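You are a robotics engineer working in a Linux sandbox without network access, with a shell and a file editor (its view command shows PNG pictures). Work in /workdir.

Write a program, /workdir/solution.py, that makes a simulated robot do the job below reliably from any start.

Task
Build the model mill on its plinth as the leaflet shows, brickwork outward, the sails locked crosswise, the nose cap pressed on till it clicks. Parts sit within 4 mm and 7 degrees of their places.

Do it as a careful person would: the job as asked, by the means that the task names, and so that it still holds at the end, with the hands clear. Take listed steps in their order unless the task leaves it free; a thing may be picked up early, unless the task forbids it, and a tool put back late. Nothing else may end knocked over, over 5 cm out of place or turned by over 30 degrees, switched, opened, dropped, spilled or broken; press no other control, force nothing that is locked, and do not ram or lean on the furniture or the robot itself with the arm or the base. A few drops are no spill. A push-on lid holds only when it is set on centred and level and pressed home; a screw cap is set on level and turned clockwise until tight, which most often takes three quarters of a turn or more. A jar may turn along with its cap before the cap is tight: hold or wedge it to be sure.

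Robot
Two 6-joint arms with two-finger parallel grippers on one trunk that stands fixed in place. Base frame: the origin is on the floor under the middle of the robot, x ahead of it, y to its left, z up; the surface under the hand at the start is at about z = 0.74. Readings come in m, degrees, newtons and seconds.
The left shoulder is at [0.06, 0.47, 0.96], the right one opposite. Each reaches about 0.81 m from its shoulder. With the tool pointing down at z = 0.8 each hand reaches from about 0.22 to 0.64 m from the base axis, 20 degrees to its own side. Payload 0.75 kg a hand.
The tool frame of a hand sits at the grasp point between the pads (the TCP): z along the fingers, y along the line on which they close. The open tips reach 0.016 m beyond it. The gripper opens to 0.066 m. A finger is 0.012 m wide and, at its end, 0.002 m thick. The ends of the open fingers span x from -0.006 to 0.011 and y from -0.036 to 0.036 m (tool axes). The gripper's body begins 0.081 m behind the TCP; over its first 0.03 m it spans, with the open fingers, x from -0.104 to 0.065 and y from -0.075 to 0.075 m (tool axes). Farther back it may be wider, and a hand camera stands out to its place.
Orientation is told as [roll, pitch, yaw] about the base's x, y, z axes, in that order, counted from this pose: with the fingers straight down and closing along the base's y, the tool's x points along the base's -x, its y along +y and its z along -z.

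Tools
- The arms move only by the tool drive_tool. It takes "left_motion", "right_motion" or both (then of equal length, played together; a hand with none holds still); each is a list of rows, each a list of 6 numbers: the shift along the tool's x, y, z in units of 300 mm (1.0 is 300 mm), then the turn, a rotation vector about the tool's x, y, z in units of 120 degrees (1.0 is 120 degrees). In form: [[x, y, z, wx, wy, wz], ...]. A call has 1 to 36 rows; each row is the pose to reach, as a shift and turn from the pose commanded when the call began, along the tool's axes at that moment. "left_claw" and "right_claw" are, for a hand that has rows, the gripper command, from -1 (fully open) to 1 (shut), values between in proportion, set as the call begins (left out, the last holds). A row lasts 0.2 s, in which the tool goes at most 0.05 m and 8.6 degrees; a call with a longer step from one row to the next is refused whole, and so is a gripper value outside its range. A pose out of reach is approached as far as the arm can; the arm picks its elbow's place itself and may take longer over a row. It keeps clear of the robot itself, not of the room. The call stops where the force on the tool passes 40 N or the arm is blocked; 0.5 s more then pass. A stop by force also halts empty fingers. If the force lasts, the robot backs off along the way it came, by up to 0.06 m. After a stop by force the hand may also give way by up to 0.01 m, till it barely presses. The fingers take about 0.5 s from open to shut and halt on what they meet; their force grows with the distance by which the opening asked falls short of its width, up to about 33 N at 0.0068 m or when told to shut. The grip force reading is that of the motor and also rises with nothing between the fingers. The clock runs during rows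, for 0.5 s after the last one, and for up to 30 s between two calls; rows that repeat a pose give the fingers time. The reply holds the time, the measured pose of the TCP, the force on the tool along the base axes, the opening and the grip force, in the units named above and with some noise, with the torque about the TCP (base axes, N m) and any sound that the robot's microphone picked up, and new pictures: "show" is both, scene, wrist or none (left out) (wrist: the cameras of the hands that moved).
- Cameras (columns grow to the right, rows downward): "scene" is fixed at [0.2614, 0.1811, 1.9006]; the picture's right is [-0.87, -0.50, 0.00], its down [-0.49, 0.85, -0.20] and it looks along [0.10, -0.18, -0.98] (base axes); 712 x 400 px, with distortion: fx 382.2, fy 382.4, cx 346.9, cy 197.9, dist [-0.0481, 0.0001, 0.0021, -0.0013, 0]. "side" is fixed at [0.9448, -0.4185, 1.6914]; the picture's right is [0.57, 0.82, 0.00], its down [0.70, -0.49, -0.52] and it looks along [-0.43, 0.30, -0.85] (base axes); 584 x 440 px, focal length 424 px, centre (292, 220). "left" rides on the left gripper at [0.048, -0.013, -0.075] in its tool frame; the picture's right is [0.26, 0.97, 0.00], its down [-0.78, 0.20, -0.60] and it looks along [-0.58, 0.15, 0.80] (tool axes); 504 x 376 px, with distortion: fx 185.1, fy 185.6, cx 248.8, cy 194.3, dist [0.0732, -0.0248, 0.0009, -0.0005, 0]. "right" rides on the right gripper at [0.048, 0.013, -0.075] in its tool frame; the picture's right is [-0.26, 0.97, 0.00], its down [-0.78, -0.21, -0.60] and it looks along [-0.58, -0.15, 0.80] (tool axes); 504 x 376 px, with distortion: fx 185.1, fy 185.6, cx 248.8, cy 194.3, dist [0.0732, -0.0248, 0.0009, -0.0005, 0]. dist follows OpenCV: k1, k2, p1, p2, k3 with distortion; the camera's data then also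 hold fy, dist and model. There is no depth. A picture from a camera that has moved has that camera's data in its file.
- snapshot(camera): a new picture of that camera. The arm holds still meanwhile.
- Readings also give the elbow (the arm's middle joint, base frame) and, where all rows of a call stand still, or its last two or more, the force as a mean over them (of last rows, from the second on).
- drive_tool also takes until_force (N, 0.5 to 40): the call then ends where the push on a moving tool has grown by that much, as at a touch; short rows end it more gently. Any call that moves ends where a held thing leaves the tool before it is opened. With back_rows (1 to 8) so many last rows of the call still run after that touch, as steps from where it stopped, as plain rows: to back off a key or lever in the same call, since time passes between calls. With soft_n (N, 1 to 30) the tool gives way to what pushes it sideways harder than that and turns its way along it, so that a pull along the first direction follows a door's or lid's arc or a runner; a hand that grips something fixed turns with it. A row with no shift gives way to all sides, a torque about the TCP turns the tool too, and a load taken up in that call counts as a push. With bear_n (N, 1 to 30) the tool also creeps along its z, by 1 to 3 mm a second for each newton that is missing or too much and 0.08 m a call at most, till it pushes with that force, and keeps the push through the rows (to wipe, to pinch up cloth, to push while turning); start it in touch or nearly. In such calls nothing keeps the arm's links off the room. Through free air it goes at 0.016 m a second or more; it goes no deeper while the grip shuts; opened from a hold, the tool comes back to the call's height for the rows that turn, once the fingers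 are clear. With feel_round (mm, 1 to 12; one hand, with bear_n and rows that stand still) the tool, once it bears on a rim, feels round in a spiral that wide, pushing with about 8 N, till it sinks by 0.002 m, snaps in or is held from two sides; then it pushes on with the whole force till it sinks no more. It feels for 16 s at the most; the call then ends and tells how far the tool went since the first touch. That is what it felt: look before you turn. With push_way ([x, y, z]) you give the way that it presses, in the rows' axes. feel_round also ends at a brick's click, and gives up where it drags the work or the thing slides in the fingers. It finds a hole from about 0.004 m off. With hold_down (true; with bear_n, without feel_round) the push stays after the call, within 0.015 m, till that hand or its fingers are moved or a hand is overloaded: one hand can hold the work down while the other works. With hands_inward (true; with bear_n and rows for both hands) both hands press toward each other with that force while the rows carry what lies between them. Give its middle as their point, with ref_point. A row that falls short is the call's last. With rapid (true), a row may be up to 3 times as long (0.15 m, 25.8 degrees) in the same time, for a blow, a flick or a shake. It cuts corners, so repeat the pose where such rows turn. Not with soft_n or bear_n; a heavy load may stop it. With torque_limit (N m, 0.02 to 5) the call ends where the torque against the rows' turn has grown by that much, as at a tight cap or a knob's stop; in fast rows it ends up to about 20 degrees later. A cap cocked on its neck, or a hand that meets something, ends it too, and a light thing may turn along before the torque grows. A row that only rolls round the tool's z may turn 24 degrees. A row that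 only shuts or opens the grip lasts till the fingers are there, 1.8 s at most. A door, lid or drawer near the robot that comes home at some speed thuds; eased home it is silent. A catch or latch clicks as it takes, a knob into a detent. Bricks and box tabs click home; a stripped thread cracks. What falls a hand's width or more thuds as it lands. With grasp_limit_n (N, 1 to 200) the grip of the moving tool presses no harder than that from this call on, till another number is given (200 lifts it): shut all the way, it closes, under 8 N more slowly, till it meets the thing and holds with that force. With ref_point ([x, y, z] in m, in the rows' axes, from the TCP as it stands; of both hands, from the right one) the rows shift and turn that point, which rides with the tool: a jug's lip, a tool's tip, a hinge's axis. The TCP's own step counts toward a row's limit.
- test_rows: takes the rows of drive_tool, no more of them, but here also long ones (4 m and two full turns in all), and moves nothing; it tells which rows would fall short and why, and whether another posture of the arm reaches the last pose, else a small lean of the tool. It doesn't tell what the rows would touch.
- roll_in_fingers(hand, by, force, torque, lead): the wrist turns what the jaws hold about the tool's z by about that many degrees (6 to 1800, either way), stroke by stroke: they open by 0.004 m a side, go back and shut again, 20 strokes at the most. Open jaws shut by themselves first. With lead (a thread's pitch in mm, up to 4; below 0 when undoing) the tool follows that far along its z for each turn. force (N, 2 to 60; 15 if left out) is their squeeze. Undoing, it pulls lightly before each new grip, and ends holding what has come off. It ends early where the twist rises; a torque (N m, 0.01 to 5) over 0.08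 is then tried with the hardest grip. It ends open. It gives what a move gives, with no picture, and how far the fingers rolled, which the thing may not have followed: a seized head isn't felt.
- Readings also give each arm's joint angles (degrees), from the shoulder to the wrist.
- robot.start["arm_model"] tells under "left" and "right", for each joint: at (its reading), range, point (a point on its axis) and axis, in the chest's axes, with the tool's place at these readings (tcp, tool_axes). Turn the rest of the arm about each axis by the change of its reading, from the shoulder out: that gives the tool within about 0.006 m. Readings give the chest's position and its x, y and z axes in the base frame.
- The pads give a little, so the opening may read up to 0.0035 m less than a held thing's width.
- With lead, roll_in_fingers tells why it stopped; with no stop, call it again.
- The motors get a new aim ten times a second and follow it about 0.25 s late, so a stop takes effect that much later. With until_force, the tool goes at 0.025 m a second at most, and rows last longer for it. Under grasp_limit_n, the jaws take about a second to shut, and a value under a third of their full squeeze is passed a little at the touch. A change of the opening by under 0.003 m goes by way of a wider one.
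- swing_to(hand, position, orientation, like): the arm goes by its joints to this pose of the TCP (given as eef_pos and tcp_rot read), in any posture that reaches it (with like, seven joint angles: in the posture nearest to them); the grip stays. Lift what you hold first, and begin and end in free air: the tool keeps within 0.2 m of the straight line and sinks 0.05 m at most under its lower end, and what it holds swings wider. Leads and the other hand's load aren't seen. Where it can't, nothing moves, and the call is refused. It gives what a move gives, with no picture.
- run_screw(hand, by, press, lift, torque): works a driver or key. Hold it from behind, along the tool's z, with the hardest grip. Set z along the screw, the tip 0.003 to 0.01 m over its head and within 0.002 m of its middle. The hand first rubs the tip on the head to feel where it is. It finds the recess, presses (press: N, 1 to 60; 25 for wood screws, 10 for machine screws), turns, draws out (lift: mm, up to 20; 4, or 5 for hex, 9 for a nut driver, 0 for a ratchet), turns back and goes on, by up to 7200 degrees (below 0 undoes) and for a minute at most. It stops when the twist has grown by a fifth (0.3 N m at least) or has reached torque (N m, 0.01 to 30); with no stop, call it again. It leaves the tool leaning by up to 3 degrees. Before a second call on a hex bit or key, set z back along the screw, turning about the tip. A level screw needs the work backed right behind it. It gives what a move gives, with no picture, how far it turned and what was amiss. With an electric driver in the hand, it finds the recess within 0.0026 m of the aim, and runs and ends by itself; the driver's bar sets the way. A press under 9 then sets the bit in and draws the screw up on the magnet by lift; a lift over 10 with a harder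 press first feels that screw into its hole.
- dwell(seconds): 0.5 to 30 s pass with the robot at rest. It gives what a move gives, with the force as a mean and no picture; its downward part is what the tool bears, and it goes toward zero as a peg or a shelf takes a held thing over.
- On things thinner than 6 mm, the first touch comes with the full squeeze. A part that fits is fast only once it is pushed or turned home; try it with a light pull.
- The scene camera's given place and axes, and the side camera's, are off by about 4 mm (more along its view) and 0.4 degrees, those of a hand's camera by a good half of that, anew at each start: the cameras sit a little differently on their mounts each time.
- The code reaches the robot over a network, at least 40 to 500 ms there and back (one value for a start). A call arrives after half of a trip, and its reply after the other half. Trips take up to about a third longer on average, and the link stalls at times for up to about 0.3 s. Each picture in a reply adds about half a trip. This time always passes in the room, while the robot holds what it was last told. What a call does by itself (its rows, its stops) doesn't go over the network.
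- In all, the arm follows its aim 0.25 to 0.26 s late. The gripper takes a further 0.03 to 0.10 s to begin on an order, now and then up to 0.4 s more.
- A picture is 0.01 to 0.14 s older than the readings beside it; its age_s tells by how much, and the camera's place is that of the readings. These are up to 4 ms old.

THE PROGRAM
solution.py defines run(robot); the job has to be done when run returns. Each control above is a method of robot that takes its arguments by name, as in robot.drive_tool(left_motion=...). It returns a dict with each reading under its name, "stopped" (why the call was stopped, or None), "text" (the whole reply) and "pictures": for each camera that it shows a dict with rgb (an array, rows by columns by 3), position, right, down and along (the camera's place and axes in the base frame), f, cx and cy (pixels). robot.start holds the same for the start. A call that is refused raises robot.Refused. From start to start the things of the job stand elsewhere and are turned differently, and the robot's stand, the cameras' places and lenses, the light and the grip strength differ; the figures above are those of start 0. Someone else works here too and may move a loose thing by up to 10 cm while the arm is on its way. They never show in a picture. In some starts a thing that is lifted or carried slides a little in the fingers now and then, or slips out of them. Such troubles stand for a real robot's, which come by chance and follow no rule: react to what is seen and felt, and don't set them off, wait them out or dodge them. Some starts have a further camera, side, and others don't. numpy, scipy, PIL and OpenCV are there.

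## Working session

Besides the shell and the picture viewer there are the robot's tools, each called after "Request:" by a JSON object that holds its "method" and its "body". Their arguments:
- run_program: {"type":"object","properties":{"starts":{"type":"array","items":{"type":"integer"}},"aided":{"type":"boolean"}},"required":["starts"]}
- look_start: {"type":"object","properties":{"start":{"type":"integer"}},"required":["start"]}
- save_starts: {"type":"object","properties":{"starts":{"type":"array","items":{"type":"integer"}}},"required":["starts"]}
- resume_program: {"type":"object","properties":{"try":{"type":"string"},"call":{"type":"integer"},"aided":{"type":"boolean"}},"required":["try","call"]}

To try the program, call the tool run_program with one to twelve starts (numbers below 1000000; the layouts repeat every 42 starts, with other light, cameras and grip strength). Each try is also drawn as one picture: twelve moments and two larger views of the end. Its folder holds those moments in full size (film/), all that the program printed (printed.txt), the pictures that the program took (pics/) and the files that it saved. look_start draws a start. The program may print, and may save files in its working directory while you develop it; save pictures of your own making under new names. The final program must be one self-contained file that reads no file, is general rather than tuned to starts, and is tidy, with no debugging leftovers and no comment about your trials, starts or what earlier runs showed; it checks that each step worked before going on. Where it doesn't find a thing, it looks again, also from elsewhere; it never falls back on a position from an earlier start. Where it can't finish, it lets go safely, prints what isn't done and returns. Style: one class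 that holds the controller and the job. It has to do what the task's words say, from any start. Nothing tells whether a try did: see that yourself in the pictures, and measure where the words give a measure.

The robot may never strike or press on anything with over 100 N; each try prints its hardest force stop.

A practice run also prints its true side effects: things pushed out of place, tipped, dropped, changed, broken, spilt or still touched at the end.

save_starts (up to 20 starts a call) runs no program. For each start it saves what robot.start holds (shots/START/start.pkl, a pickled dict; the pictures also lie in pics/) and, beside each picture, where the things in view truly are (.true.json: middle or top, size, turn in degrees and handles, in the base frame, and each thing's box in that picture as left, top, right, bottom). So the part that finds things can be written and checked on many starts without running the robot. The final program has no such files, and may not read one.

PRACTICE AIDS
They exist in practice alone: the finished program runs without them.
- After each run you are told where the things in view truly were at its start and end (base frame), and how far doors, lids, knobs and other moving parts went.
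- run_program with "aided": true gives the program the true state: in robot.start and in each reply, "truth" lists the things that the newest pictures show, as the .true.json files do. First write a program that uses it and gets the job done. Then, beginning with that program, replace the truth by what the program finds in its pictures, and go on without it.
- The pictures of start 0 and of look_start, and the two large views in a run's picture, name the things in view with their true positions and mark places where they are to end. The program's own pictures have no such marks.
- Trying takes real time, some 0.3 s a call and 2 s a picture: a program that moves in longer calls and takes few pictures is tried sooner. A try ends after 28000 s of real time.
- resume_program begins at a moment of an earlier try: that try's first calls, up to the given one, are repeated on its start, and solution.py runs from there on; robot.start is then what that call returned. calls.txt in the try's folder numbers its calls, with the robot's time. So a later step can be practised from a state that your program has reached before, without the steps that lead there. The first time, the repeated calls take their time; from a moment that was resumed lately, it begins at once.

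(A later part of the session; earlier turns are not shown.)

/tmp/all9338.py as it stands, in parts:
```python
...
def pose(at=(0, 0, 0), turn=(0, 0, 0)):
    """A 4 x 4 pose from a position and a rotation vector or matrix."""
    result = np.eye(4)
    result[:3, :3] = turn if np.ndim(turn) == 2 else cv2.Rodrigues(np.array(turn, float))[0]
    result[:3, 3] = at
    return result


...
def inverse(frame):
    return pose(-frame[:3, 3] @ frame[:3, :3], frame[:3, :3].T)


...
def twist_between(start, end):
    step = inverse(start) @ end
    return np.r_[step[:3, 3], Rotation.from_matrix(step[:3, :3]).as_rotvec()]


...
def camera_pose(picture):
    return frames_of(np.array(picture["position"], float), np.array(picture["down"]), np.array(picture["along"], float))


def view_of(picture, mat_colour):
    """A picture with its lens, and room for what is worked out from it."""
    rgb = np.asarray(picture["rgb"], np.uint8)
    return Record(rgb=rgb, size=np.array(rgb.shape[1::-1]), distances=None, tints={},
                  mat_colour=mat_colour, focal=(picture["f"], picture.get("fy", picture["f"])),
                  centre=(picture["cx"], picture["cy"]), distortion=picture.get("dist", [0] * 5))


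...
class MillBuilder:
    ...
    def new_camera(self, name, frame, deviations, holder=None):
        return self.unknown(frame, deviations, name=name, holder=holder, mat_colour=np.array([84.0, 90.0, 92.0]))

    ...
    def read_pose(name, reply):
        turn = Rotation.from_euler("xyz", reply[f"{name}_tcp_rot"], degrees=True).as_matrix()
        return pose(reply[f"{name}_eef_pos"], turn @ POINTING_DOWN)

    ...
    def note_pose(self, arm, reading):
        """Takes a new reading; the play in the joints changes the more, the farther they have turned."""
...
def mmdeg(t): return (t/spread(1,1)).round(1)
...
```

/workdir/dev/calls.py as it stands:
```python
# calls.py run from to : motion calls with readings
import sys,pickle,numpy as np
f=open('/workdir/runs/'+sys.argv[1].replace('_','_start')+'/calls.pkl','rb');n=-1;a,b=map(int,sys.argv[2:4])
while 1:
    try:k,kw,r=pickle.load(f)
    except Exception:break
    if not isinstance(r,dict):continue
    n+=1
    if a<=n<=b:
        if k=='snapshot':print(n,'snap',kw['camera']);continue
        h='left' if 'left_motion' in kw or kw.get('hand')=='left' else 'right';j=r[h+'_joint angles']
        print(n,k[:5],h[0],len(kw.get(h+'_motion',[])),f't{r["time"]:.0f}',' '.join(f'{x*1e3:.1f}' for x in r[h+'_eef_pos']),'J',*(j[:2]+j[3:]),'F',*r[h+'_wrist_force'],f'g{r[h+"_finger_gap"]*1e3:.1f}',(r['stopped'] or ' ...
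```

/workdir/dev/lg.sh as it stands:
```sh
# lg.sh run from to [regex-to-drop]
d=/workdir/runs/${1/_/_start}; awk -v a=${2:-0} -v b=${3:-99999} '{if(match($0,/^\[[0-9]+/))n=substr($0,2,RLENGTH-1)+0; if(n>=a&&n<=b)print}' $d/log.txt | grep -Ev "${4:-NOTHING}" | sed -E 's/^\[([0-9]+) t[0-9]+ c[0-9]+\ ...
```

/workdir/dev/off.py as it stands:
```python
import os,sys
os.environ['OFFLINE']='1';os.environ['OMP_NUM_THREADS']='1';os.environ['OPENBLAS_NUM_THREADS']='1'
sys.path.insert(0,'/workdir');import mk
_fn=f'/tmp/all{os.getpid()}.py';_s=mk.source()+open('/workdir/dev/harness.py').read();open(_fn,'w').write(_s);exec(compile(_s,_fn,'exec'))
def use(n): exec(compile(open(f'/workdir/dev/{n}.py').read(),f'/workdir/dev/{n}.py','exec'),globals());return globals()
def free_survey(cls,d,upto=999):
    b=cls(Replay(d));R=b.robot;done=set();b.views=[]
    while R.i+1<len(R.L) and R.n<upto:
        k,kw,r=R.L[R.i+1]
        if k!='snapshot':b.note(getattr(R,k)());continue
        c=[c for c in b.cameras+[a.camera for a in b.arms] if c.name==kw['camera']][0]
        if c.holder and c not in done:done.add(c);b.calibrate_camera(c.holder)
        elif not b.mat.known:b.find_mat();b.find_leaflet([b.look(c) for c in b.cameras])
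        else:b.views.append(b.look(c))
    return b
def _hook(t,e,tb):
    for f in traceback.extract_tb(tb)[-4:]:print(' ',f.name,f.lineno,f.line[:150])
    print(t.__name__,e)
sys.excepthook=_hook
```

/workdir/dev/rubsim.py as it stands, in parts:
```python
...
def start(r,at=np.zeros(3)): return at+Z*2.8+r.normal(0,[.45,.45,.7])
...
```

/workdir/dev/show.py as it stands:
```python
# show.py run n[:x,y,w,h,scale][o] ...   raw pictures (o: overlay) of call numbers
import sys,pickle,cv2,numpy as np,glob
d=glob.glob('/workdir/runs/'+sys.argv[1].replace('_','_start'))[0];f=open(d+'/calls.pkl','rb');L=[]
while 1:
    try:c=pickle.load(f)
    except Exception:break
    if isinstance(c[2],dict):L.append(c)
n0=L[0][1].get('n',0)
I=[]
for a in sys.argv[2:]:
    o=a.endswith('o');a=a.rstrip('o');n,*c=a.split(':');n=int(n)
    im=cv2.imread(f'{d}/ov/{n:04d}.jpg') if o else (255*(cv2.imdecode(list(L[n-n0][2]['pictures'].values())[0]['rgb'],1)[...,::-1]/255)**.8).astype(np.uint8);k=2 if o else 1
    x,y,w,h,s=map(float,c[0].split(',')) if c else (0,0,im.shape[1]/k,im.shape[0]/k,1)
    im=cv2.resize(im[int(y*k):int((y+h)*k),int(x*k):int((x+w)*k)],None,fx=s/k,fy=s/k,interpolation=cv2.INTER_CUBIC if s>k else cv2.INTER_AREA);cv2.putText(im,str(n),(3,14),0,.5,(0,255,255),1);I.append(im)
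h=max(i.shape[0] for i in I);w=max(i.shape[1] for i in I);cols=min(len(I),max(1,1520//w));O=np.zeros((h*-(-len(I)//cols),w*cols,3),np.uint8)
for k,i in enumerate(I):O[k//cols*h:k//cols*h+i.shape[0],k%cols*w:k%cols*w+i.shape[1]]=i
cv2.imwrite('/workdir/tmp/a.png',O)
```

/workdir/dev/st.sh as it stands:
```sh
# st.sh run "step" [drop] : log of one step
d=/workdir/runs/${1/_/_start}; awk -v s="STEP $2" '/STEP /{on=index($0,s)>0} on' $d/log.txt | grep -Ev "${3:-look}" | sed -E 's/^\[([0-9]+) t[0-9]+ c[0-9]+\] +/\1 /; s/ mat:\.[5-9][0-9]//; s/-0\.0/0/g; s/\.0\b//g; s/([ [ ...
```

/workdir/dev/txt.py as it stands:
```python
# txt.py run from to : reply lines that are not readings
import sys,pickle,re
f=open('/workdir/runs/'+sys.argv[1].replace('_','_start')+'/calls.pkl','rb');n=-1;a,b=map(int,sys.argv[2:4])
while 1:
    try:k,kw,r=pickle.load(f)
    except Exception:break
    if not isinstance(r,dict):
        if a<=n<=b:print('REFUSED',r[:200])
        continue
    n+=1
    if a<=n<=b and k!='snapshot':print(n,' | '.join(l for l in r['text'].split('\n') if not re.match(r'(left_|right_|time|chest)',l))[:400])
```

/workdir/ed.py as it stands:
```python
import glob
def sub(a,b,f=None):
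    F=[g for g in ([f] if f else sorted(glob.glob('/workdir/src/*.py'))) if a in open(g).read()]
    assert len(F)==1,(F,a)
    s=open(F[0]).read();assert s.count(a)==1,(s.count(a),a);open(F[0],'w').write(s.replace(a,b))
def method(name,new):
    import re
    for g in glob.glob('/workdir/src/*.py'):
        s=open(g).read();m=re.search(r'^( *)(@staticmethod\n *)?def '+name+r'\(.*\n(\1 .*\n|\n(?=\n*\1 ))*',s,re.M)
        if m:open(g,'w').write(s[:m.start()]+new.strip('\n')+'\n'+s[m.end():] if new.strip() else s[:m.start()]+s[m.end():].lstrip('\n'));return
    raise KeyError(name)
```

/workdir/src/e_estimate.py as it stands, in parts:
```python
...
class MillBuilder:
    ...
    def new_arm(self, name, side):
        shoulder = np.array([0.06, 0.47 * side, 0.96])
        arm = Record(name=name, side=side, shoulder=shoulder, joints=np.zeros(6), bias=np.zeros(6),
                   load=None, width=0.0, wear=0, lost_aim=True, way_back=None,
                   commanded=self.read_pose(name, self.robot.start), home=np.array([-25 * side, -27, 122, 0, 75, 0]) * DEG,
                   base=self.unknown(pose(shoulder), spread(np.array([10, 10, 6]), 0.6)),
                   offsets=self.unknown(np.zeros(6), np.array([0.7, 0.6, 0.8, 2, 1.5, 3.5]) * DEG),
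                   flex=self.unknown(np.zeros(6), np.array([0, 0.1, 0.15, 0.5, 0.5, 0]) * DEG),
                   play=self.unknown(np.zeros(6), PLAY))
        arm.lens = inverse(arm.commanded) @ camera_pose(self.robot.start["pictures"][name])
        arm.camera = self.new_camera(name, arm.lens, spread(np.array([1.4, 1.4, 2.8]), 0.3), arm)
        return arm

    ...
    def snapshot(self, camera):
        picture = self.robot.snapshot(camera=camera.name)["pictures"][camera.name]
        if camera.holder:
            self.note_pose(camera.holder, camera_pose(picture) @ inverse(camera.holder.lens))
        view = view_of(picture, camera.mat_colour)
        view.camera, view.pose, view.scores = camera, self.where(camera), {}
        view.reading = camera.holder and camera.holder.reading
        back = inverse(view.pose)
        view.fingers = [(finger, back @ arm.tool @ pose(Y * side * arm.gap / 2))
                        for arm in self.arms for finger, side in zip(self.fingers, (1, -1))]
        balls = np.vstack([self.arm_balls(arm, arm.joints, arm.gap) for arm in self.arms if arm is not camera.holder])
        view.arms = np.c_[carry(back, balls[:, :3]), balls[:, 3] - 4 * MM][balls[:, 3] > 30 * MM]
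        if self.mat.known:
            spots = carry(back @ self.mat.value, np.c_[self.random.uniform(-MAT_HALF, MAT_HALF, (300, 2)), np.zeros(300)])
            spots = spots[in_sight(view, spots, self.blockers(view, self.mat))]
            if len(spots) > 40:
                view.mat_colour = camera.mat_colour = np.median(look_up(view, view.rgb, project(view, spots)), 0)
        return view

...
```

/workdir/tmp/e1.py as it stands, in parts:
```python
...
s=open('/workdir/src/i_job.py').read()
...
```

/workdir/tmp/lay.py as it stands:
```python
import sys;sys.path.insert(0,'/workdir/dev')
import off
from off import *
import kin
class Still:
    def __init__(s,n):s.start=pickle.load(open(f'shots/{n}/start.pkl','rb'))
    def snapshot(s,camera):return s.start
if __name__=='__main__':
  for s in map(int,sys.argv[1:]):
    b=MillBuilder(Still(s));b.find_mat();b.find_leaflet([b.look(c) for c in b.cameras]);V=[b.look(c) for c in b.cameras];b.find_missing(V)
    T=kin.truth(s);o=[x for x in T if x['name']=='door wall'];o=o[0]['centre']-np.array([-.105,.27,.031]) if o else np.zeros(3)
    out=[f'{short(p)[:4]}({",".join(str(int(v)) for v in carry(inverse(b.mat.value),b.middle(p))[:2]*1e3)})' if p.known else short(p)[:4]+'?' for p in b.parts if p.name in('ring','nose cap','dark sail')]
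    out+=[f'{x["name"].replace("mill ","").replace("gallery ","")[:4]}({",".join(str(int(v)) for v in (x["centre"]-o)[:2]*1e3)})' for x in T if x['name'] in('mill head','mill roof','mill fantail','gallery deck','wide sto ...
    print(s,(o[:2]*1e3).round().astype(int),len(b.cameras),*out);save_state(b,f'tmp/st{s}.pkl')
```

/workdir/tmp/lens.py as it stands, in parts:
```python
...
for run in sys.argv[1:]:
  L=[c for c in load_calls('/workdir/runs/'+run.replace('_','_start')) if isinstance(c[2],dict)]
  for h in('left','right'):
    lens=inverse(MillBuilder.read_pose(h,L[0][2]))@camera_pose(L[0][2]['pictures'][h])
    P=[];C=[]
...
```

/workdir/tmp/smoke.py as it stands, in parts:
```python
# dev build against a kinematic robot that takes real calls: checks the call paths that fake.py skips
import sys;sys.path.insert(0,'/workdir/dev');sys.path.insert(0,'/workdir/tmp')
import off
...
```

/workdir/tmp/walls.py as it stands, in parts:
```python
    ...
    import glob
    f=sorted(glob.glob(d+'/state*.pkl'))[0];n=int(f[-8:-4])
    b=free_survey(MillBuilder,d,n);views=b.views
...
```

```bash
cd /workdir && cp -r src tmp/src_ctx8 && python3 - <<'E'
from ed import *
sub('''        picture = self.robot.snapshot(camera=camera.name)["pictures"][camera.name]
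        if camera.holder:
            self.note_pose(camera.holder, camera_pose(picture) @ inverse(camera.holder.lens))
        view = view_of(picture, camera.mat_colour)
''','''        view = view_of(self.robot.snapshot(camera=camera.name)["pictures"][camera.name], camera.mat_colour)
''')
sub('''        arm.lens = inverse(arm.commanded) @ camera_pose(self.robot.start["pictures"][name])
        arm.camera = self.new_camera(name, arm.lens,''','''        lens = inverse(arm.commanded) @ camera_pose(self.robot.start["pictures"][name])
        arm.camera = self.new_camera(name, lens,''')
E
grep -n "lens" -r src dev/*.py tmp/fake.py tmp/smoke.py | grep -v "its lens" | cut -c1-160
cat > tmp/innov.py <<'E'
# free replay of a survey: how far hand-camera pictures move the estimate (mm at the thing)
import sys;sys.path.insert(0,'/workdir/dev')
from off import *
import glob
class D(MillBuilder):
    def snapshot(s,c):
        if OLD and c.holder:
            R=s.robot;pic=R.L[R.i+1][2]['pictures'][c.name];lens=inverse(s.read_pose(c.name,R.start))@camera_pose(R.start['pictures'][c.name]);s.note_pose(c.holder,camera_pose(pic)@inverse(lens))
        return super().snapshot(c)
    def study(s,v,*f,**k):
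        p=v.pose;v=super().study(v,*f,**k)
        if v.camera.holder:OUT.append(np.r_[mmdeg(twist_between(p@pose(Z*.13),v.pose@pose(Z*.13))),mmdeg(v.camera.holder.play.value)])
        return v
for r in sys.argv[1:]:
    d='/workdir/runs/'+r.replace('_','_start');n=int(sorted(glob.glob(d+'/state*.pkl'))[0][-8:-4])
    for OLD in(1,0):
        OUT=[];b=free_survey(D,d,n);O=np.array(OUT);h=len(O)//2;O=np.vstack([O[4:h],O[h+4:]])
        print(r,OLD,np.sqrt((O**2).mean(0)))
E
python3 tmp/innov.py 021_45 021_61 021_49
```

```text
src/e_estimate.py:63:        lens = inverse(arm.commanded) @ camera_pose(self.robot.start["pictures"][name])
src/e_estimate.py:64:        arm.camera = self.new_camera(name, lens, spread(np.array([1.4, 1.4, 2.8]), 0.3), arm)
dev/exp_survey.py:9:    for a in b.arms:log(a.name,a.offsets.value/DEG,mmdeg(twist_between(pose(a.shoulder),a.base.value)),mmdeg(twist_between(a.lens,a.camera.v
021_45 1 [0.48 0.39 0.56 0.06 0.08 0.07 0.07 0.09 0.08 0.   0.   0.  ]
021_45 0 [1.12 1.   1.48 0.37 0.25 0.15 0.11 0.1  0.09 0.02 0.03 0.03]
021_61 1 [0.39 0.27 0.56 0.06 0.04 0.07 0.09 0.08 0.1  0.   0.   0.  ]
021_61 0 [0.35 0.27 0.48 0.07 0.05 0.07 0.09 0.07 0.09 0.   0.   0.  ]
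021_49 1 [0.66 0.42 0.67 0.07 0.16 0.08 0.09 0.1  0.09 0.02 0.   0.  ]
021_49 0 [0.86 0.72 0.67 0.11 0.12 0.11 0.13 0.09 0.1  0.   0.03 0.02]
```

```bash
cd /workdir && sed -i 's/^        print(r,OLD.*/        print(r,OLD,np.median(abs(O),0)[:6],"|",np.linalg.norm(np.array(OUT)[:,:3],axis=1).round(1))/' tmp/innov.py && (python3 tmp/innov.py 021_45 021_49 021_55 > tmp/w1.txt & python3 tmp/innov.py 021_53 021_48 021_77 > tmp/w2.txt; wait; cat tmp/w1.txt tmp/w2.txt | sed -E 's/ +/ /g; s/ 0\./ ./g')
```

```text
021_45 1 [0.2 .2 .3 . . . ] | [8.5 3.2 .9 .2 .6 1.4 .6 . . .4 .4 . .6 .2 6.9 1.4 .7 .8 .5 1.7 .7 . 2.1 .5 .6 1. .7 .6]
021_45 0 [0.45 .35 .3 .1 . . ] | [11.5 . . . 2.7 3.1 3.9 . . . 5.5 . 2.1 3.8 7.4 1.3 .6 .6 .6 .8 .7 . 1.6 1. .5 .6 .9 .7]
021_49 1 [0.2 .2 .5 .05 . . ] | [16.6 .8 .5 .2 .6 .8 . . 1.4 .9 .8 .4 .5 .1 26.5 16.3 3. 1.4 2.6 2.4 .9 .8 1. .4 .3 .5 .4 .8]
021_49 0 [0.2 .35 .25 . . . ] | [16.6 1.9 .5 .5 .4 .9 . . 4.8 1.6 .5 1.1 1. .5 25.2 8.3 2. 1.8 .9 1.3 .2 .4 1. .4 .7 .5 .2 .5]
021_55 1 [0.15 .25 .4 .05 .05 . ] | [5.9 .8 .5 .4 .3 1.4 . . 3.2 1.6 .6 . . .5 5. 2.9 1.6 1.6 1.3 1.3 1.5 .1 .7 1.1 .9 .5 .4 .5]
021_55 0 [0.25 .3 .2 . . . ] | [6.1 1.9 .2 .4 .3 1.1 .5 .6 .9 .1 .4 .4 .7 .7 5. 2.8 .8 .4 .6 .5 .7 .6 .7 .1 .8 .4 .5 .3]
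021_53 1 [0.45 .4 .25 . . .05] | [9.8 5.9 .9 .9 .9 .8 . 1.3 .8 .1 .7 . . .7 9.6 1.9 2.5 .7 1.1 1.2 1.2 . 1. 1.1 . 1.1 .8 1.1]
021_53 0 [0.3 .2 .2 . .05 .05] | [9.4 5.5 1.3 .4 1.3 1.1 . . 2.2 .2 .5 . . 1. 9.8 2. 1.8 .4 .7 .9 .6 . 1. 1.2 . .8 .6 1. ]
021_48 1 [0.3 .2 .25 . . . ] | [19.7 3.1 .9 .4 .3 .8 .4 . . .5 1. . 1.3 .8 20.3 2.5 1.1 1.7 .6 1.2 .5 .9 1. .9 .1 .5 .4 .5]
021_48 0 [0.2 .1 .2 . . . ] | [19.6 2.8 1.6 .5 .3 .8 .2 . . .6 1.2 . 1.5 . 19.1 1.8 .5 .4 .4 .2 .1 .5 .8 .4 .1 .4 .5 .6]
021_77 1 [0.2 .2 .2 .05 . . ] | [ 8.4 3.3 1.2 .3 .2 .2 .3 .3 .5 .7 1.2 .3 .4 .3 10.8 3.3 1.2 1.7 .5 .9 .7 .5 .5 .5 .3 .3 .6 .7]
021_77 0 [0.2 .2 .2 . . . ] | [ 8.6 3.7 1.4 1.1 .2 .5 .2 .2 .5 .4 1.1 .6 .5 .5 11.2 3.5 1.1 .6 .2 .1 .7 .5 .3 .2 .6 .2 .6 .7]
```

```bash
cd /workdir && cat > tmp/first.py <<'E'
import sys;sys.path.insert(0,'/workdir/dev')
from off import *
import glob
class D(MillBuilder):
    def track(s,v,t,*a,**k):
        p=v.pose;f=super().track(v,t,*a,**k)
        if v.camera.holder:print(s.robot.n,v.camera.name[0],t.name,f'{f.score:.2f} {f.length:.0f}',mmdeg(twist_between(p@pose(Z*.13),v.pose@pose(Z*.13))))
        return f
d='/workdir/runs/'+sys.argv[1].replace('_','_start');b=free_survey(D,d,int(sys.argv[2]))
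E
python3 tmp/first.py 021_45 30 | sed -E 's/ +/ /g'
```

```text
2 l jaws 0.71 2527 [-0.8 -0.3 -0.3 0. -0.1 0. ]
5 r jaws 0.68 2418 [ 1.7 -0.3 7.2 -0. 0.2 -0. ]
14 l plinth 0.52 1408 [-6.2 4. -8.8 -1.1 1.4 -0.2]
14 l mat 0.41 911 [0. 0. 0. 0. 0. 0.]
16 l plinth 0.22 1774 [0. 0. 0. 0. 0. 0.]
16 l mat 0.34 926 [0. 0. 0. 0. 0. 0.]
18 l plinth 0.20 1701 [0. 0. 0. 0. 0. 0.]
18 l mat 0.39 1049 [0. 0. 0. 0. 0. 0.]
20 l plinth 0.37 1643 [0. 0. 0. 0. 0. 0.]
20 l mat 0.49 1128 [0. 0. 0. 0. 0. 0.]
22 l plinth 0.56 835 [-0.8 -2.6 0.3 0.7 -0.8 -0.6]
22 l mat 0.37 1914 [0. 0. 0. 0. 0. 0.]
24 l plinth 0.66 1065 [-0.5 1.8 0.2 0.8 0. 0.1]
24 l mat 0.53 1030 [ 0.9 -0.7 2.7 0.1 0.5 -0.1]
26 l plinth 0.70 432 [-1.7 -0.7 -3.4 0.6 0.1 -0.1]
26 l mat 0.49 1050 [0. 0. 0. 0. 0. 0.]
28 l mat 0.49 788 [0. 0. 0. 0. 0. 0.]
30 l mat 0.44 903 [0. 0. 0. 0. 0. 0.]
```

```bash
cd /workdir && cat tmp/fake.py tmp/fk.sh tmp/smoke.py; ls tmp/*.pkl | grep -v cap_ | tr '\n' ' '; cut -c1-150 tmp/fk_all.txt | head -50
```

```text
import sys;sys.path.insert(0,'/workdir/dev');sys.path.insert(0,'/workdir/tmp')
import off
from off import *
from lay import Still
Still.Refused=type('R',(Exception,),{})
class Fake(MillBuilder):
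    out=None
    def report(s,*a):pass
    def follow(s,arm,P,*k):
        if not np.isfinite(P).all():raise Trouble('reach')
        s.note_pose(arm,joint_frames(arm.shoulder,np.array(P[-1]))[-1]);return {'text':'click'}
    def set_gap(s,arm,g,**k): arm.gap=g if g>arm.width else arm.width-MM
    def regain_aim(s,a):pass
    def snapshot(s,c):return Record(pose=s.where(c),scores={})
    def study(s,v,*f,**k):v.scores={t:.9 for t in f};return v
    def study_again(s,*a):pass
    def judge(s,t,g,*a):s.j=getattr(s,'j',0)+1e-7;return .9+s.j,g
    def identify(s,*a):return 0,None
    def press_home(s,w):s.glide(w.arm,s.seating(w,0));s.out+=[f'nowatch {short(w.step)}']*(len(w.cameras)<2)
    def squeeze(s,*a):s.clicked=True
    def brace(s,a):
        try:super().brace(a)
        finally:c=s.brace_costs;s.out.append(f'BRACE{a.name[0]} {c[0,:144].min():.1f} {c[:,:144].min():.1f} {c[:,144:].min():.1f}')
    def recover(s,t):s.out.append('!'+str(t).replace('the ','')+'<'+'/'.join(f.name for f in traceback.extract_tb(t.__traceback__)[3:])+'>'*('way' in str(t)) if 'way' in str(t) else '!'+str(t)[:8]);sys.stdout=None;super().recover(t);sys.stdout=sys.__stdout__
    def search(s,t):raise Trouble('lost')
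    def take(s,arm,t,g):
        if not t.holder and (s.plan_cost[0]>6 or abs(g[2])>.2):s.out.append(f'{short(t)}:{arm.name[0]}{s.plan_cost[0]:.0f}'+(f'sk{g[2]/DEG:.0f}' if g[2] else '')+f'w{g[1]*1e3:.0f}')
        super().take(arm,t,g)
    def change_grasp(s,t,f,tk):s.out.append('PASS' if tk else 'LAY');super().change_grasp(t,f,tk)
    def park(s,t):s.out.append('PARK');super().park(t)
def make(n):
    b=Fake(Still(0));load_state(b,f'tmp/{n}.pkl');b.out=[]
    for st,t in zip(b.steps,b.parts):t.moves_left=3*(st.base!='plinth' and len(st.holders)<4);t.doubts=0
    for t in b.parts+[b.mat,b.plinth,b.leaflet,b.jaws]:t.base=None;t.freedom=1
    for a in b.arms:a.home=np.array([-25*a.side,-27,122,0,75,0])*DEG
    for a in b.arms:a.way_back=None;a.wear=0;a.width=0;b.follow(a,[a.home])
    b.room[1]=(shape(ROBOT_STAND,pitch=500),np.eye(4))
    return b
if __name__=='__main__':
  for n in sys.argv[1:]:
    b=make(n);t0=time.time()
    for st in b.steps:
        if st is b.steps[-1]:o=b.out;b.out=[];save_state(b,f'tmp/cap_{n}.pkl');b.out=o
        C=[t for t in b.loose_parts(st) if t.known]
        if not C or not b.attempt(lambda:b.add(st),2):
            t=b.arms[0].load or b.arms[1].load
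            if t:b.hand_to(t,None);t.known=False
            if not t or t.model is not st.model:t=b.loose_parts(st)[0]
            b.put(t,b.seat(st),spread(0,0));b.built[st.name]=t;b.out+=['FAIL '+short(st)]*bool(C)
    print(n,b.mat.value[:2,3],' '.join(b.out),f'{time.time()-t0:.0f}s',flush=True)
cd /workdir; A=("$@"); H=$(( (${#A[@]}+1)/2 ))
(timeout 570 python3 tmp/fake.py ${A[@]:0:$H} > tmp/o1 2>&1 & timeout 570 python3 tmp/fake.py ${A[@]:$H} > tmp/o2 2>&1; wait); cat tmp/o1 tmp/o2
# dev build against a kinematic robot that takes real calls: checks the call paths that fake.py skips
import sys;sys.path.insert(0,'/workdir/dev');sys.path.insert(0,'/workdir/tmp')
import off
from off import *
G=use('devcls');Dev=G['Dev'];G['save_state']=lambda *a,**k:None
class Kin:
    Refused=type('R',(Exception,),{});n=0;t=0
    def __init__(s):s.start=pickle.load(open('shots/0/start.pkl','rb'));s.r=dict(s.start);s.rows=0
    def out(s,a,T):
        q=joints_for(a.shoulder,T);q=q+DROOP*weight_torques(joint_frames(0,q));T=joint_frames(a.shoulder,q)[-1]
        s.r[a.name+'_eef_pos']=T[:3,3];s.r[a.name+'_tcp_rot']=Rotation.from_matrix(T[:3,:3]@POINTING_DOWN).as_euler('xyz',degrees=True)
    def drive_tool(s,**k):
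        import json;json.dumps(k);s.n+=1;s.r['text']=''
        for a in s.b.arms:
            R=k.get(a.name+'_motion')
            if R:
                assert np.isfinite(R).all() and len(R)<=36;s.t+=.2*len(R)+.9
                D=np.diff(R,axis=0,prepend=0);assert np.linalg.norm(D[:,:3],axis=1).max()*300<50 and np.linalg.norm(D[:,3:],axis=1).max()*120<10.5,D
                s.out(a,nudged(a.commanded,R[-1]*spread(300,120)))
                c=k.get(a.name+'_claw')
                if c is not None:s.r[a.name+'_finger_gap']=.033*(1-c) if c<1 else a.width-MM
        if 'left_motion' in k and 'right_motion' in k:
            s.rows+=1
            if s.rows>18:s.r['text']='heard: snap'
        return s.r
class F(Dev):
    limit=1e9
    def regain_aim(s,a):pass
    def snapshot(s,c):s.robot.t+=.6;return Record(pose=s.where(c),scores={})
    def study(s,v,*f,**k):v.scores={t:.9 for t in f};return v
    def study_again(s,*a):pass
    def judge(s,t,g,*a):s.j=getattr(s,'j',0)+1e-7;return .9+s.j,g
    def identify(s,*a):return 0,None
    def survey(s):pass
r=Kin();b=r.b=F(r);load_state(b,f'tmp/{sys.argv[1]}.pkl')
for st,t in zip(b.steps,b.parts):t.moves_left=3*(st.base!='plinth' and len(st.holders)<4);t.doubts=0
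for t in b.parts+[b.mat,b.plinth,b.leaflet,b.jaws]:t.base=None;t.freedom=1
for a in b.arms:a.home=np.array([-25*a.side,-27,122,0,75,0])*DEG;a.way_back=None;a.width=0;a.wear=0;a.commanded=b.aim_for(a,a.home);r.out(a,a.commanded)
b.note(r.r);b.build()
tmp/ba.pkl tmp/mt.pkl tmp/poses.pkl tmp/st0.pkl tmp/st1.pkl tmp/st10.pkl tmp/st11.pkl tmp/st12.pkl tmp/st13.pkl tmp/st14.pkl tmp/st15.pkl tmp/st16.pkl tmp/st17.pkl tmp/st18.pkl tmp/st19.pkl tmp/st2.pkl tmp/st20.pkl tmp/st21.pkl tmp/st22.pkl tmp/st23.pkl tmp/st24.pkl tmp/st25.pkl tmp/st26.pkl tmp/st27.pkl tmp/st28.pkl tmp/st29.pkl tmp/st3.pkl tmp/st30.pkl tmp/st31.pkl tmp/st32.pkl tmp/st33.pkl tmp/st34.pkl tmp/st35.pkl tmp/st36.pkl tmp/st37.pkl tmp/st38.pkl tmp/st39.pkl tmp/st4.pkl tmp/st40.pkl tmp/st41.pkl tmp/st5.pkl tmp/st6.pkl tmp/st7.pkl tmp/st8.pkl tmp/st9.pkl tmp/sv0.pkl tmp/sv10.pkl tmp/sv12.pkl tmp/sv2.pkl tmp/sv3.pkl tmp/sv31.pkl tmp/sv36.pkl tmp/sv43.pkl tmp/sv45.pkl tmp/sv48.pkl tmp/sv49.pkl tmp/sv53.pkl tmp/sv55.pkl tmp/sv56.pkl tmp/sv61.pkl tmp/sv63.pkl tmp/sv66.pkl tmp/sv7.pkl tmp/sv74.pkl tmp/sv77.pkl st0 [ 0.528  -0.0033] roof:l13sk9w54 PARK LAY nosecap:r52sk-9w18 PARK LAY leftwall:r10w6 PASS backwall:l7w6 righwall:l9sk-9w6 door:l11w28 LAY fronrail
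st1 [0.4116 0.0033] ring:r9w16 PARK LAY leftwall:l7w49 PASS BRACEl 1.5 1.5 20.7 53s
st2 [0.5363 0.0053] leftwall:l12w6 PASS doorwall:l6w6 door:r19w32 LAY door:l10w32 LAY !no grasp !no grasp FAIL backrail righrail:r7w4 PASS fant:r20sk2
st3 [0.4656 0.0335] backrail:r7w4 PASS !no grasp !no grasp FAIL narrstor fant:r8sk9w4 BRACEl 1.5 1.5 20.7 48s
st4 [0.4717 0.0918] fant:l17sk-18w37 PARK LAY righrail:r7w4 PASS backrail:r7w4 PASS head:r9sk-9w40 PASS fant:l10w37 LAY BRACEr 1.9 1.9 20.8 116s
st5 [ 0.435  -0.0076] !no grasp !no grasp FAIL backwall BRACEl 1.5 1.5 20.7 173s
st6 [0.4678 0.0476] leftrail:r7w4 PASS head:r8sk-9w40 fant:r12sk-18w4 PASS nosecap:l15w18 LAY nosecap:l9w18 LAY nosecap:l9w18 LAY nosecap:l9w18 LAY no
st7 [0.5222 0.0041] righwall:l9w6 PASS door:l17w32 PASS LAY fronrail:r10w4 PASS leftrail:r7w4 PASS fant:r13sk27w4 darksail:r4sk-18w16 lighsail:r7w16 B
st8 [0.4213 0.0038] door:l10w32 LAY lighsail:r10sk-9w16 PASS BRACEr 1.9 1.9 20.7 30s
st9 [ 0.4283 -0.0105] !lost !lost FAIL backwall !lost !lost FAIL righwall !no grasp !no grasp FAIL widestor nosecap:r15w18 LAY BRACEl 1.5 1.5 20.7 39s
st10 [ 0.5288 -0.0003] roof:l14w54 PARK LAY leftwall:l10w6 PASS righwall:l9w6 PASS door:l6sk-9w32 fronrail:r12w4 PASS leftrail:r7w4 PASS fant:r14sk27w
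st11 [ 0.4737 -0.0007] door:r10w32 LAY lighsail:r7w16 BRACEl 1.5 1.5 20.7 20s
st12 [0.5223 0.0089] righwall:l7w6 leftwall:l9w6 PASS door:l10w32 LAY fronrail:r9w4 PASS righrail:r7w4 PASS fant:r14sk27w4 ring:l6w16 darksail:r8sk9w1
st13 [ 0.5242 -0.0012] roof:l12sk9w54 PARK LAY leftwall:l9w6 PASS righwall:l7w6 righrail:r11w4 PASS leftrail:r7w4 PASS fant:r13sk27w4 darksail:r22sk-1
st14 [0.5383 0.1077] fant:l31sk-27w4 PARK LAY roof:l10sk-9w54 PARK LAY fronrail:r7w4 PASS righrail:r7w4 PASS head:r9sk-9w40 PASS LAY fant:l10w37 27s
st15 [ 0.4754 -0.0007] door:l6sk-9w32 !no grasp !no grasp FAIL widestor !no grasp !no grasp FAIL narrstor BRACEr 1.9 1.9 20.7 37s
st16 [0.4812 0.0015] fant:r7sk9w4 BRACEl 1.5 1.5 20.7 19s
st17 [ 0.4293 -0.0117] door:l3sk-18w32 LAY BRACEr 1.9 1.9 20.7 24s
st18 [ 0.4283 -0.0146] roof:r11sk-9w54 PARK LAY BRACEr 1.9 1.9 20.7 25s
st19 [ 0.428  -0.0011] leftwall:l7w6 PASS door:l18w32 PASS LAY BRACEr 1.9 1.9 20.7 22s
st20 [0.5215 0.0028] roof:l13sk9w54 PARK LAY righwall:l9w6 PASS backwall:l11w6 PASS door:l7sk-27w32 LAY fronrail:r9w4 PASS righrail:r7w4 PASS fant:r13
st21 [0.4685 0.0899] fant:l17sk-18w37 PARK LAY righwall:l13w49 PASS PASS leftrail:r7w4 PASS fronrail:r7w4 PASS head:r9sk-9w40 PASS fant:l10w37 BRACEr 
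st22 [0.525  0.0034] roof:l13sk9w54 PARK LAY leftwall:l10w6 PASS righwall:l9w6 PASS backrail:r10w4 PASS fronrail:r7w4 PASS !right arm has no free way<
st23 [ 0.4733 -0.003 ] door:r69sk18w32 LAY door:l10w32 LAY BRACEr 1.9 1.9 20.7 23s
st24 [ 0.4833 -0.0102] righwall:l7w6 door:l10w32 LAY fant:r6sk9w4 BRACEr 1.9 1.9 20.7 23s
st25 [0.4713 0.0423] LAY backrail:r7w4 PASS fant:r12sk18w4 nosecap:l7sk9w18 BRACEr 1.9 1.9 20.8 38s
st26 [ 0.5233 -0.0091] roof:l54sk9w54 PARK LAY leftwall:l9w6 PASS backwall:l9w6 PASS LAY backrail:r9w4 fronrail:r7w4 !no grasp !no grasp FAIL widestor
st27 [0.5199 0.0988] fant:l28sk-18w4 PARK LAY leftrail:r7w4 PASS righrail:r7w4 PASS head:r9sk-9w40 PASS LAY fant:l10w37 BRACEr 1.9 1.9 20.8 42s
st28 [0.52   0.0003] roof:l13sk9w54 PARK LAY leftwall:l9w6 PASS door:l13w32 LAY door:l12w32 LAY door:l12w32 LAY door:l12w32 LAY door:l12w32 LAY door:l
st29 [0.5144 0.0071] roof:l12sk9w54 PARK LAY righrail:r8w4 PASS fronrail:r7w4 PASS fant:r13sk27w4 BRACEr 1.9 1.9 20.7 32s
st30 [0.5217 0.0055] roof:l12sk9w54 PARK LAY backwall:l9w6 PASS leftrail:r9w4 PASS righrail:r7w4 PASS fant:r13sk27w4 nosecap:r12w18 LAY nosecap:l9w18 
st31 [0.4771 0.0082] LAY BRACEl 1.5 1.5 20.7 26s
st32 [0.5289 0.0042] leftwall:l10w6 PASS righwall:l9w6 PASS backrail:r13w4 PASS fronrail:r7w4 PASS fant:r15sk27w4 LAY BRACEl 1.5 1.5 20.8 38s
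st33 [0.5292 0.0917] fant:l31sk-27w4 PARK LAY roof:l10sk-9w54 PARK LAY leftwall:r7w49 PASS righwall:r7w6 PASS backrail:r7w4 PASS fronrail:r7w4 PASS he
st34 [0.475  0.0437] righrail:r7w4 PASS fant:r12sk-18w4 PASS BRACEr 1.9 1.9 20.8 29s
st35 [0.469  0.0404] backrail:r7w4 PASS fant:r11sk18w4 BRACEl 1.5 1.5 20.7 31s
st36 [0.4711 0.0424] roof:l19sk-18w46 PARK LAY door:l12sk-9w28 LAY leftrail:r7w4 PASS fant:r12sk18w4 PASS BRACEr 1.9 1.9 20.8 34s
st37 [ 0.5318 -0.0016] leftwall:l10w6 PASS righwall:l7w6 doorwall:l9sk-9w6 fronrail:r15w4 PASS righrail:r7w4 PASS fant:r14sk27w4 !no grasp !no grasp F
st38 [0.4307 0.0523] fronrail:r7w4 PASS fant:r7sk9w4 BRACEr 1.9 1.9 20.7 22s
st39 [0.4747 0.0409] fronrail:r7w4 PASS fant:r12sk-18w4 PASS nosecap:l10w18 LAY BRACEr 1.9 1.9 20.8 29s
st40 [ 0.5239 -0.0011] !lost !lost FAIL backwall !lost !lost FAIL righwall door:l10w32 LAY righrail:r11w4 PASS leftrail:r7w4 PASS fant:r13sk27w4 BRACE
st41 [0.4737 0.0977] fant:l17sk9w37 PARK LAY fronrail:r7w4 PASS righrail:r7w4 PASS head:r9sk-9w40 PASS fant:l10w37 BRACEr 1.9 1.9 20.8 30s
```

```bash
cd /workdir && bash dev/lg.sh 021_43 895 956 'STEP'; python3 dev/calls.py 021_43 938 950 | grep -v snap; python3 dev/txt.py 021_43 946 946; echo; bash dev/st.sh 021_61 "light sail" 'look|STEP|took' | sed -E 's/base \[([^ ]+ [^ ]+) .* ([^ ]+ [^ ]+)\]/b[\1 \2]/'
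```

```text
895 look r head:.80 ring:.76
896 look l righrail:.49 head:.70 ring:.74
900 lined [.7 .6 57.6 .2 -.1 0]
902 look l righrail:.47 head:.73 ring:.77
903 look r head:.86 ring:.55
903 saw [-4.9 -3.6 53.6 -1.7 1.4 0] v0 [-2 -1.4 51.3] base [2.3 1 .5 -.3 .6 .5]
905 look r head:.85 ring:.57
906 look l head:.70 ring:.76
909 lined [-.2 .3 56.7 -.1 .1 0]
911 look l righrail:.47 head:.75 ring:.71
912 look r head:.85 ring:.62
912 saw [-1.4 .8 53.4 -.1 -1.1 0] v0.5 [.8 -.4 51.7] base [2.6 1.1 .5 -.3 .9 1.4]
914 look r head:.85 ring:.67
915 look l righrail:.49 head:.71 ring:.81
917 lined [.2 -.3 56.6 -.2 .1 0]
919 look l righrail:.47 head:.74 ring:.65
920 look r head:.85 ring:.66
920 saw [.4 4 49.7 -1.8 .2 0] v0.7 [3.2 .3 50.2] base [1.2 -.3 0 -.7 -.1 3.2]
923 look r head:.82 ring:.68
924 look l righrail:.45 head:.71 ring:.81
925 lined [.5 -.3 56.8 0 -.1 0]
927 look l righrail:.49 head:.72 ring:.68
928 look r head:.84 ring:.62
928 saw [.6 -1.1 53.2 -1.1 -.2 0] v0 [1.9 -.3 52.4] base [2.1 .1 .1 -1 .2 3.5]
930 look l righrail:.47 head:.78 ring:.78
931 look r head:.83 ring:.77
931 saw [1.1 -1.4 52.2 -10.7 -5 0] v0 [1.6 -.7 49.5] base [4.7 .3 .5 -.7 1.1 3.2]
934 look r head:.80 ring:.72
935 look l righrail:.47 head:.71 ring:.69
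936 lined [-.1 .5 57.6 0 -.1 0]
938 look l head:.77 ring:.57
939 look r head:.86 ring:.76
939 saw [-.7 -3 51 -4.1 -.4 0] v0 [-.2 -1.4 49.4] base [2.9 .2 -.1 -1 .1 3]
941 look l righrail:.49 head:.74 ring:.43
942 look r head:.84 ring:.76
942 saw [0 -2.1 38.5 -2.9 -.9 0] v0 [.7 .8 37.1] base [2.9 .6 .1 -.7 .1 2]
944 look l righrail:.47 head:.75 ring:.27
945 look r head:.82 ring:.70
945 saw [-.9 -3.1 26.7 -3.1 -.9 0] v0 [-.1 .1 25.2] base [3 .8 .2 -.7 0 1.9]
946 TROUBLE a pose was out of reach add/fit/fit/press_home/push/follow/send/check_move
   SOUND 948 heard: thud
953 look r
955 look r deck:.31
955 inspect ring .12 [0 0 0 0 0 0] at [-38.5 -1 207.7] up [1 0 0]
955 TROUBLE the ring is not where it was seen add/left_in_seat/inspect/inspect
955 search ring
940 drive r 8 t1903 361.2 -38.4 958.7 J 56.9 14.7 123.3 -171.2 32.7 79.0 F 0.2 0.0 0.1 g14.9 
943 drive r 8 t1908 372.9 -39.4 958.0 J 55.2 15.6 122.0 -174.0 32.2 81.1 F 1.0 1.8 -0.5 g14.9 
946 drive r 9 t1912 383.2 -40.3 958.1 J 54.1 16.4 121.0 -174.6 32.3 82.1 F -4.5 -2.6 1.8 g14.9 
947 drive r 3 t1913 383.3 -40.2 958.3 J 54.1 16.4 120.9 -174.6 32.3 82.1 F -5.3 -2.4 0.8 g14.9 
948 drive r 1 t1915 383.6 -39.8 957.3 J 54.1 16.4 120.7 -174.6 31.6 82.1 F -5.5 -2.6 0.3 g29.0 
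949 drive r 7 t1917 364.8 -66.6 965.0 J 54.1 10.8 127.7 -174.6 33.0 82.0 F -1.1 2.0 -1.1 g29.0 
950 drive r 20 t1922 425.7 -75.3 1025.4 J 62.0 15.9 93.5 -63.6 50.3 96.3 F -2.2 -6.8 -0.8 g29.0 
946 right hand out of reach, approached as far as the arm can: row 6 (row 6: joint 4 at its end (1 is at the shoulder); short by 0.005 m and 4.0 degrees) | right joints allow a turn about the tool's z of: [90.0, -250.0]

1171 take right light sail cost 2.5 w 16 slant 0 at [16 0 0] dir [-.3 0 -1]
1188 fit light sail right [77.2 46.7 66.8 -83.7 87.4 -113.8]
1200 lined [.6 .3 28.7 -.1 0 .1]
1203 saw [.4 -.5 22 -.2 -.9 1.1] v0 [.6 .1 22.7] b[1.2 -.2 .9 -.3]
1210 lined [-.7 -.2 13.9 -.2 -.6 0]
1213 saw [.5 -.3 5.7 -.1 -2.1 -3.9] v0 [-.3 -.8 6.2] b[1.7 -1.1 1.4 .1]
1216 saw [-.2 -.1 4.9 -.2 -4.1 -2.5] v0 [2.2 .2 1] b[5.7 .2 2.5 -.9]
1222 saw [-.2 .3 4.8 .6 -2.5 .4] v.2 [1.6 .8 .9] b[6.1 1 1.3 -.2]
1226 saw [-.4 .1 4.7 .4 -3.1 .3] v.4 [1.9 -.7 .7] b[6.3 .2 2.3 -.3]
1230 saw [-.5 .2 4.6 1 -1.8 2] v.6 [.8 -.4 -1] b[7.5 .3 1.1 0]
1237 saw [-.8 .3 4.5 1.8 -1.8 2.2] v.8 [1.4 .6 -1.2] b[8.2 .7 .5 -.4]
1237 TROUBLE the light sail does not go home <press_home
1245 inspect light sail .79 [.7 2.2 9 .3 6.7 -.1] at [-57 4.2 207.2] up [.7 -.7 .1]
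1249 inspect light sail .79 [-.3 .5 -.4 -.8 -.5 -.5] at [-56.6 4.2 206.5] up [.7 -.7 .1]
1249 take right light sail cost 2.4 w 16 slant 0 at [16 0 0] dir [-.5 0 -.9]
1263 fit light sail right [75.3 54.6 43.1 -71.1 96.9 -127.6]
1272 lined [.8 .5 6.8 1.6 5.4 0]
1275 saw [-.3 -.6 4.9 .8 3.5 1.8] v0 [2.5 -.9 7.8] b[-.6 -3.2 1.5 .8]
1278 saw [-.3 0 5 1.7 3.5 .1] v0 [3.6 -.1 3.8] b[3.3 -3.1 1 .4]
1285 saw [-.3 .1 5 2.3 4.2 .3] v.2 [2.3 .5 2.9] b[4.2 -4 -.4 .4]
1292 saw [.1 0 5.1 1.1 3.7 .5] v.4 [3.4 -1.4 2.2] b[4.8 -4.8 .9 .6]
1299 saw [-.1 0 5 .9 3.7 .7] v.6 [2 -1.9 1.7] b[5.3 -5.6 .8 .6]
1306 saw [-.4 .1 5 1.4 4.2 .2] v.8 [1.2 -.8 2.2] b[5.2 -5.4 -.2 .4]
1306 TROUBLE the light sail does not go home <press_home
1313 inspect light sail .73 [1.4 4.1 5 .2 -.6 -13] at [-50.1 1 207.1] up [.9 -.5 .1]
1317 inspect light sail .82 [0 .1 .4 0 -.4 -.1] at [-50.6 1.3 207.2] up [.9 -.5 .1]
1317 take right light sail cost 3.5 w 16 slant 0 at [16 0 0] dir [-.3 0 -1]
1328 fit light sail right [76.1 44.4 68.9 -83.7 82.9 66.8]
1334 saw [-.6 .1 .3 .1 -.7 -.6] v0 [4 3.1 1.7] b[-.8 3.6 .6 -.1]
1339 left [1.9 2.6 1.8 -5.6 6.5 -.1] b[-8.7 2.9 -2.1 -.4]
1339 DONE light sail [.5 -.1 -4.1 -4.5 6.2 -27.8]
```

```bash
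cd /workdir && python3 dev/show.py 021_43 938:170,50,160,120,3o 941:170,50,160,120,3o 944:170,50,160,120,3o 939:170,80,160,120,3 942:170,80,160,120,3 945:170,80,160,120,3o; cp tmp/a.png tmp/b.png; python3 dev/show.py 021_61 1212:150,40,200,150,2.5o 1215:150,40,200,150,2.5 1236:150,40,200,150,2.5 1213:150,80,200,150,2.5o 1216:150,80,200,150,2.5 1334:150,80,200,150,2.5
```

```text
(no output)
```

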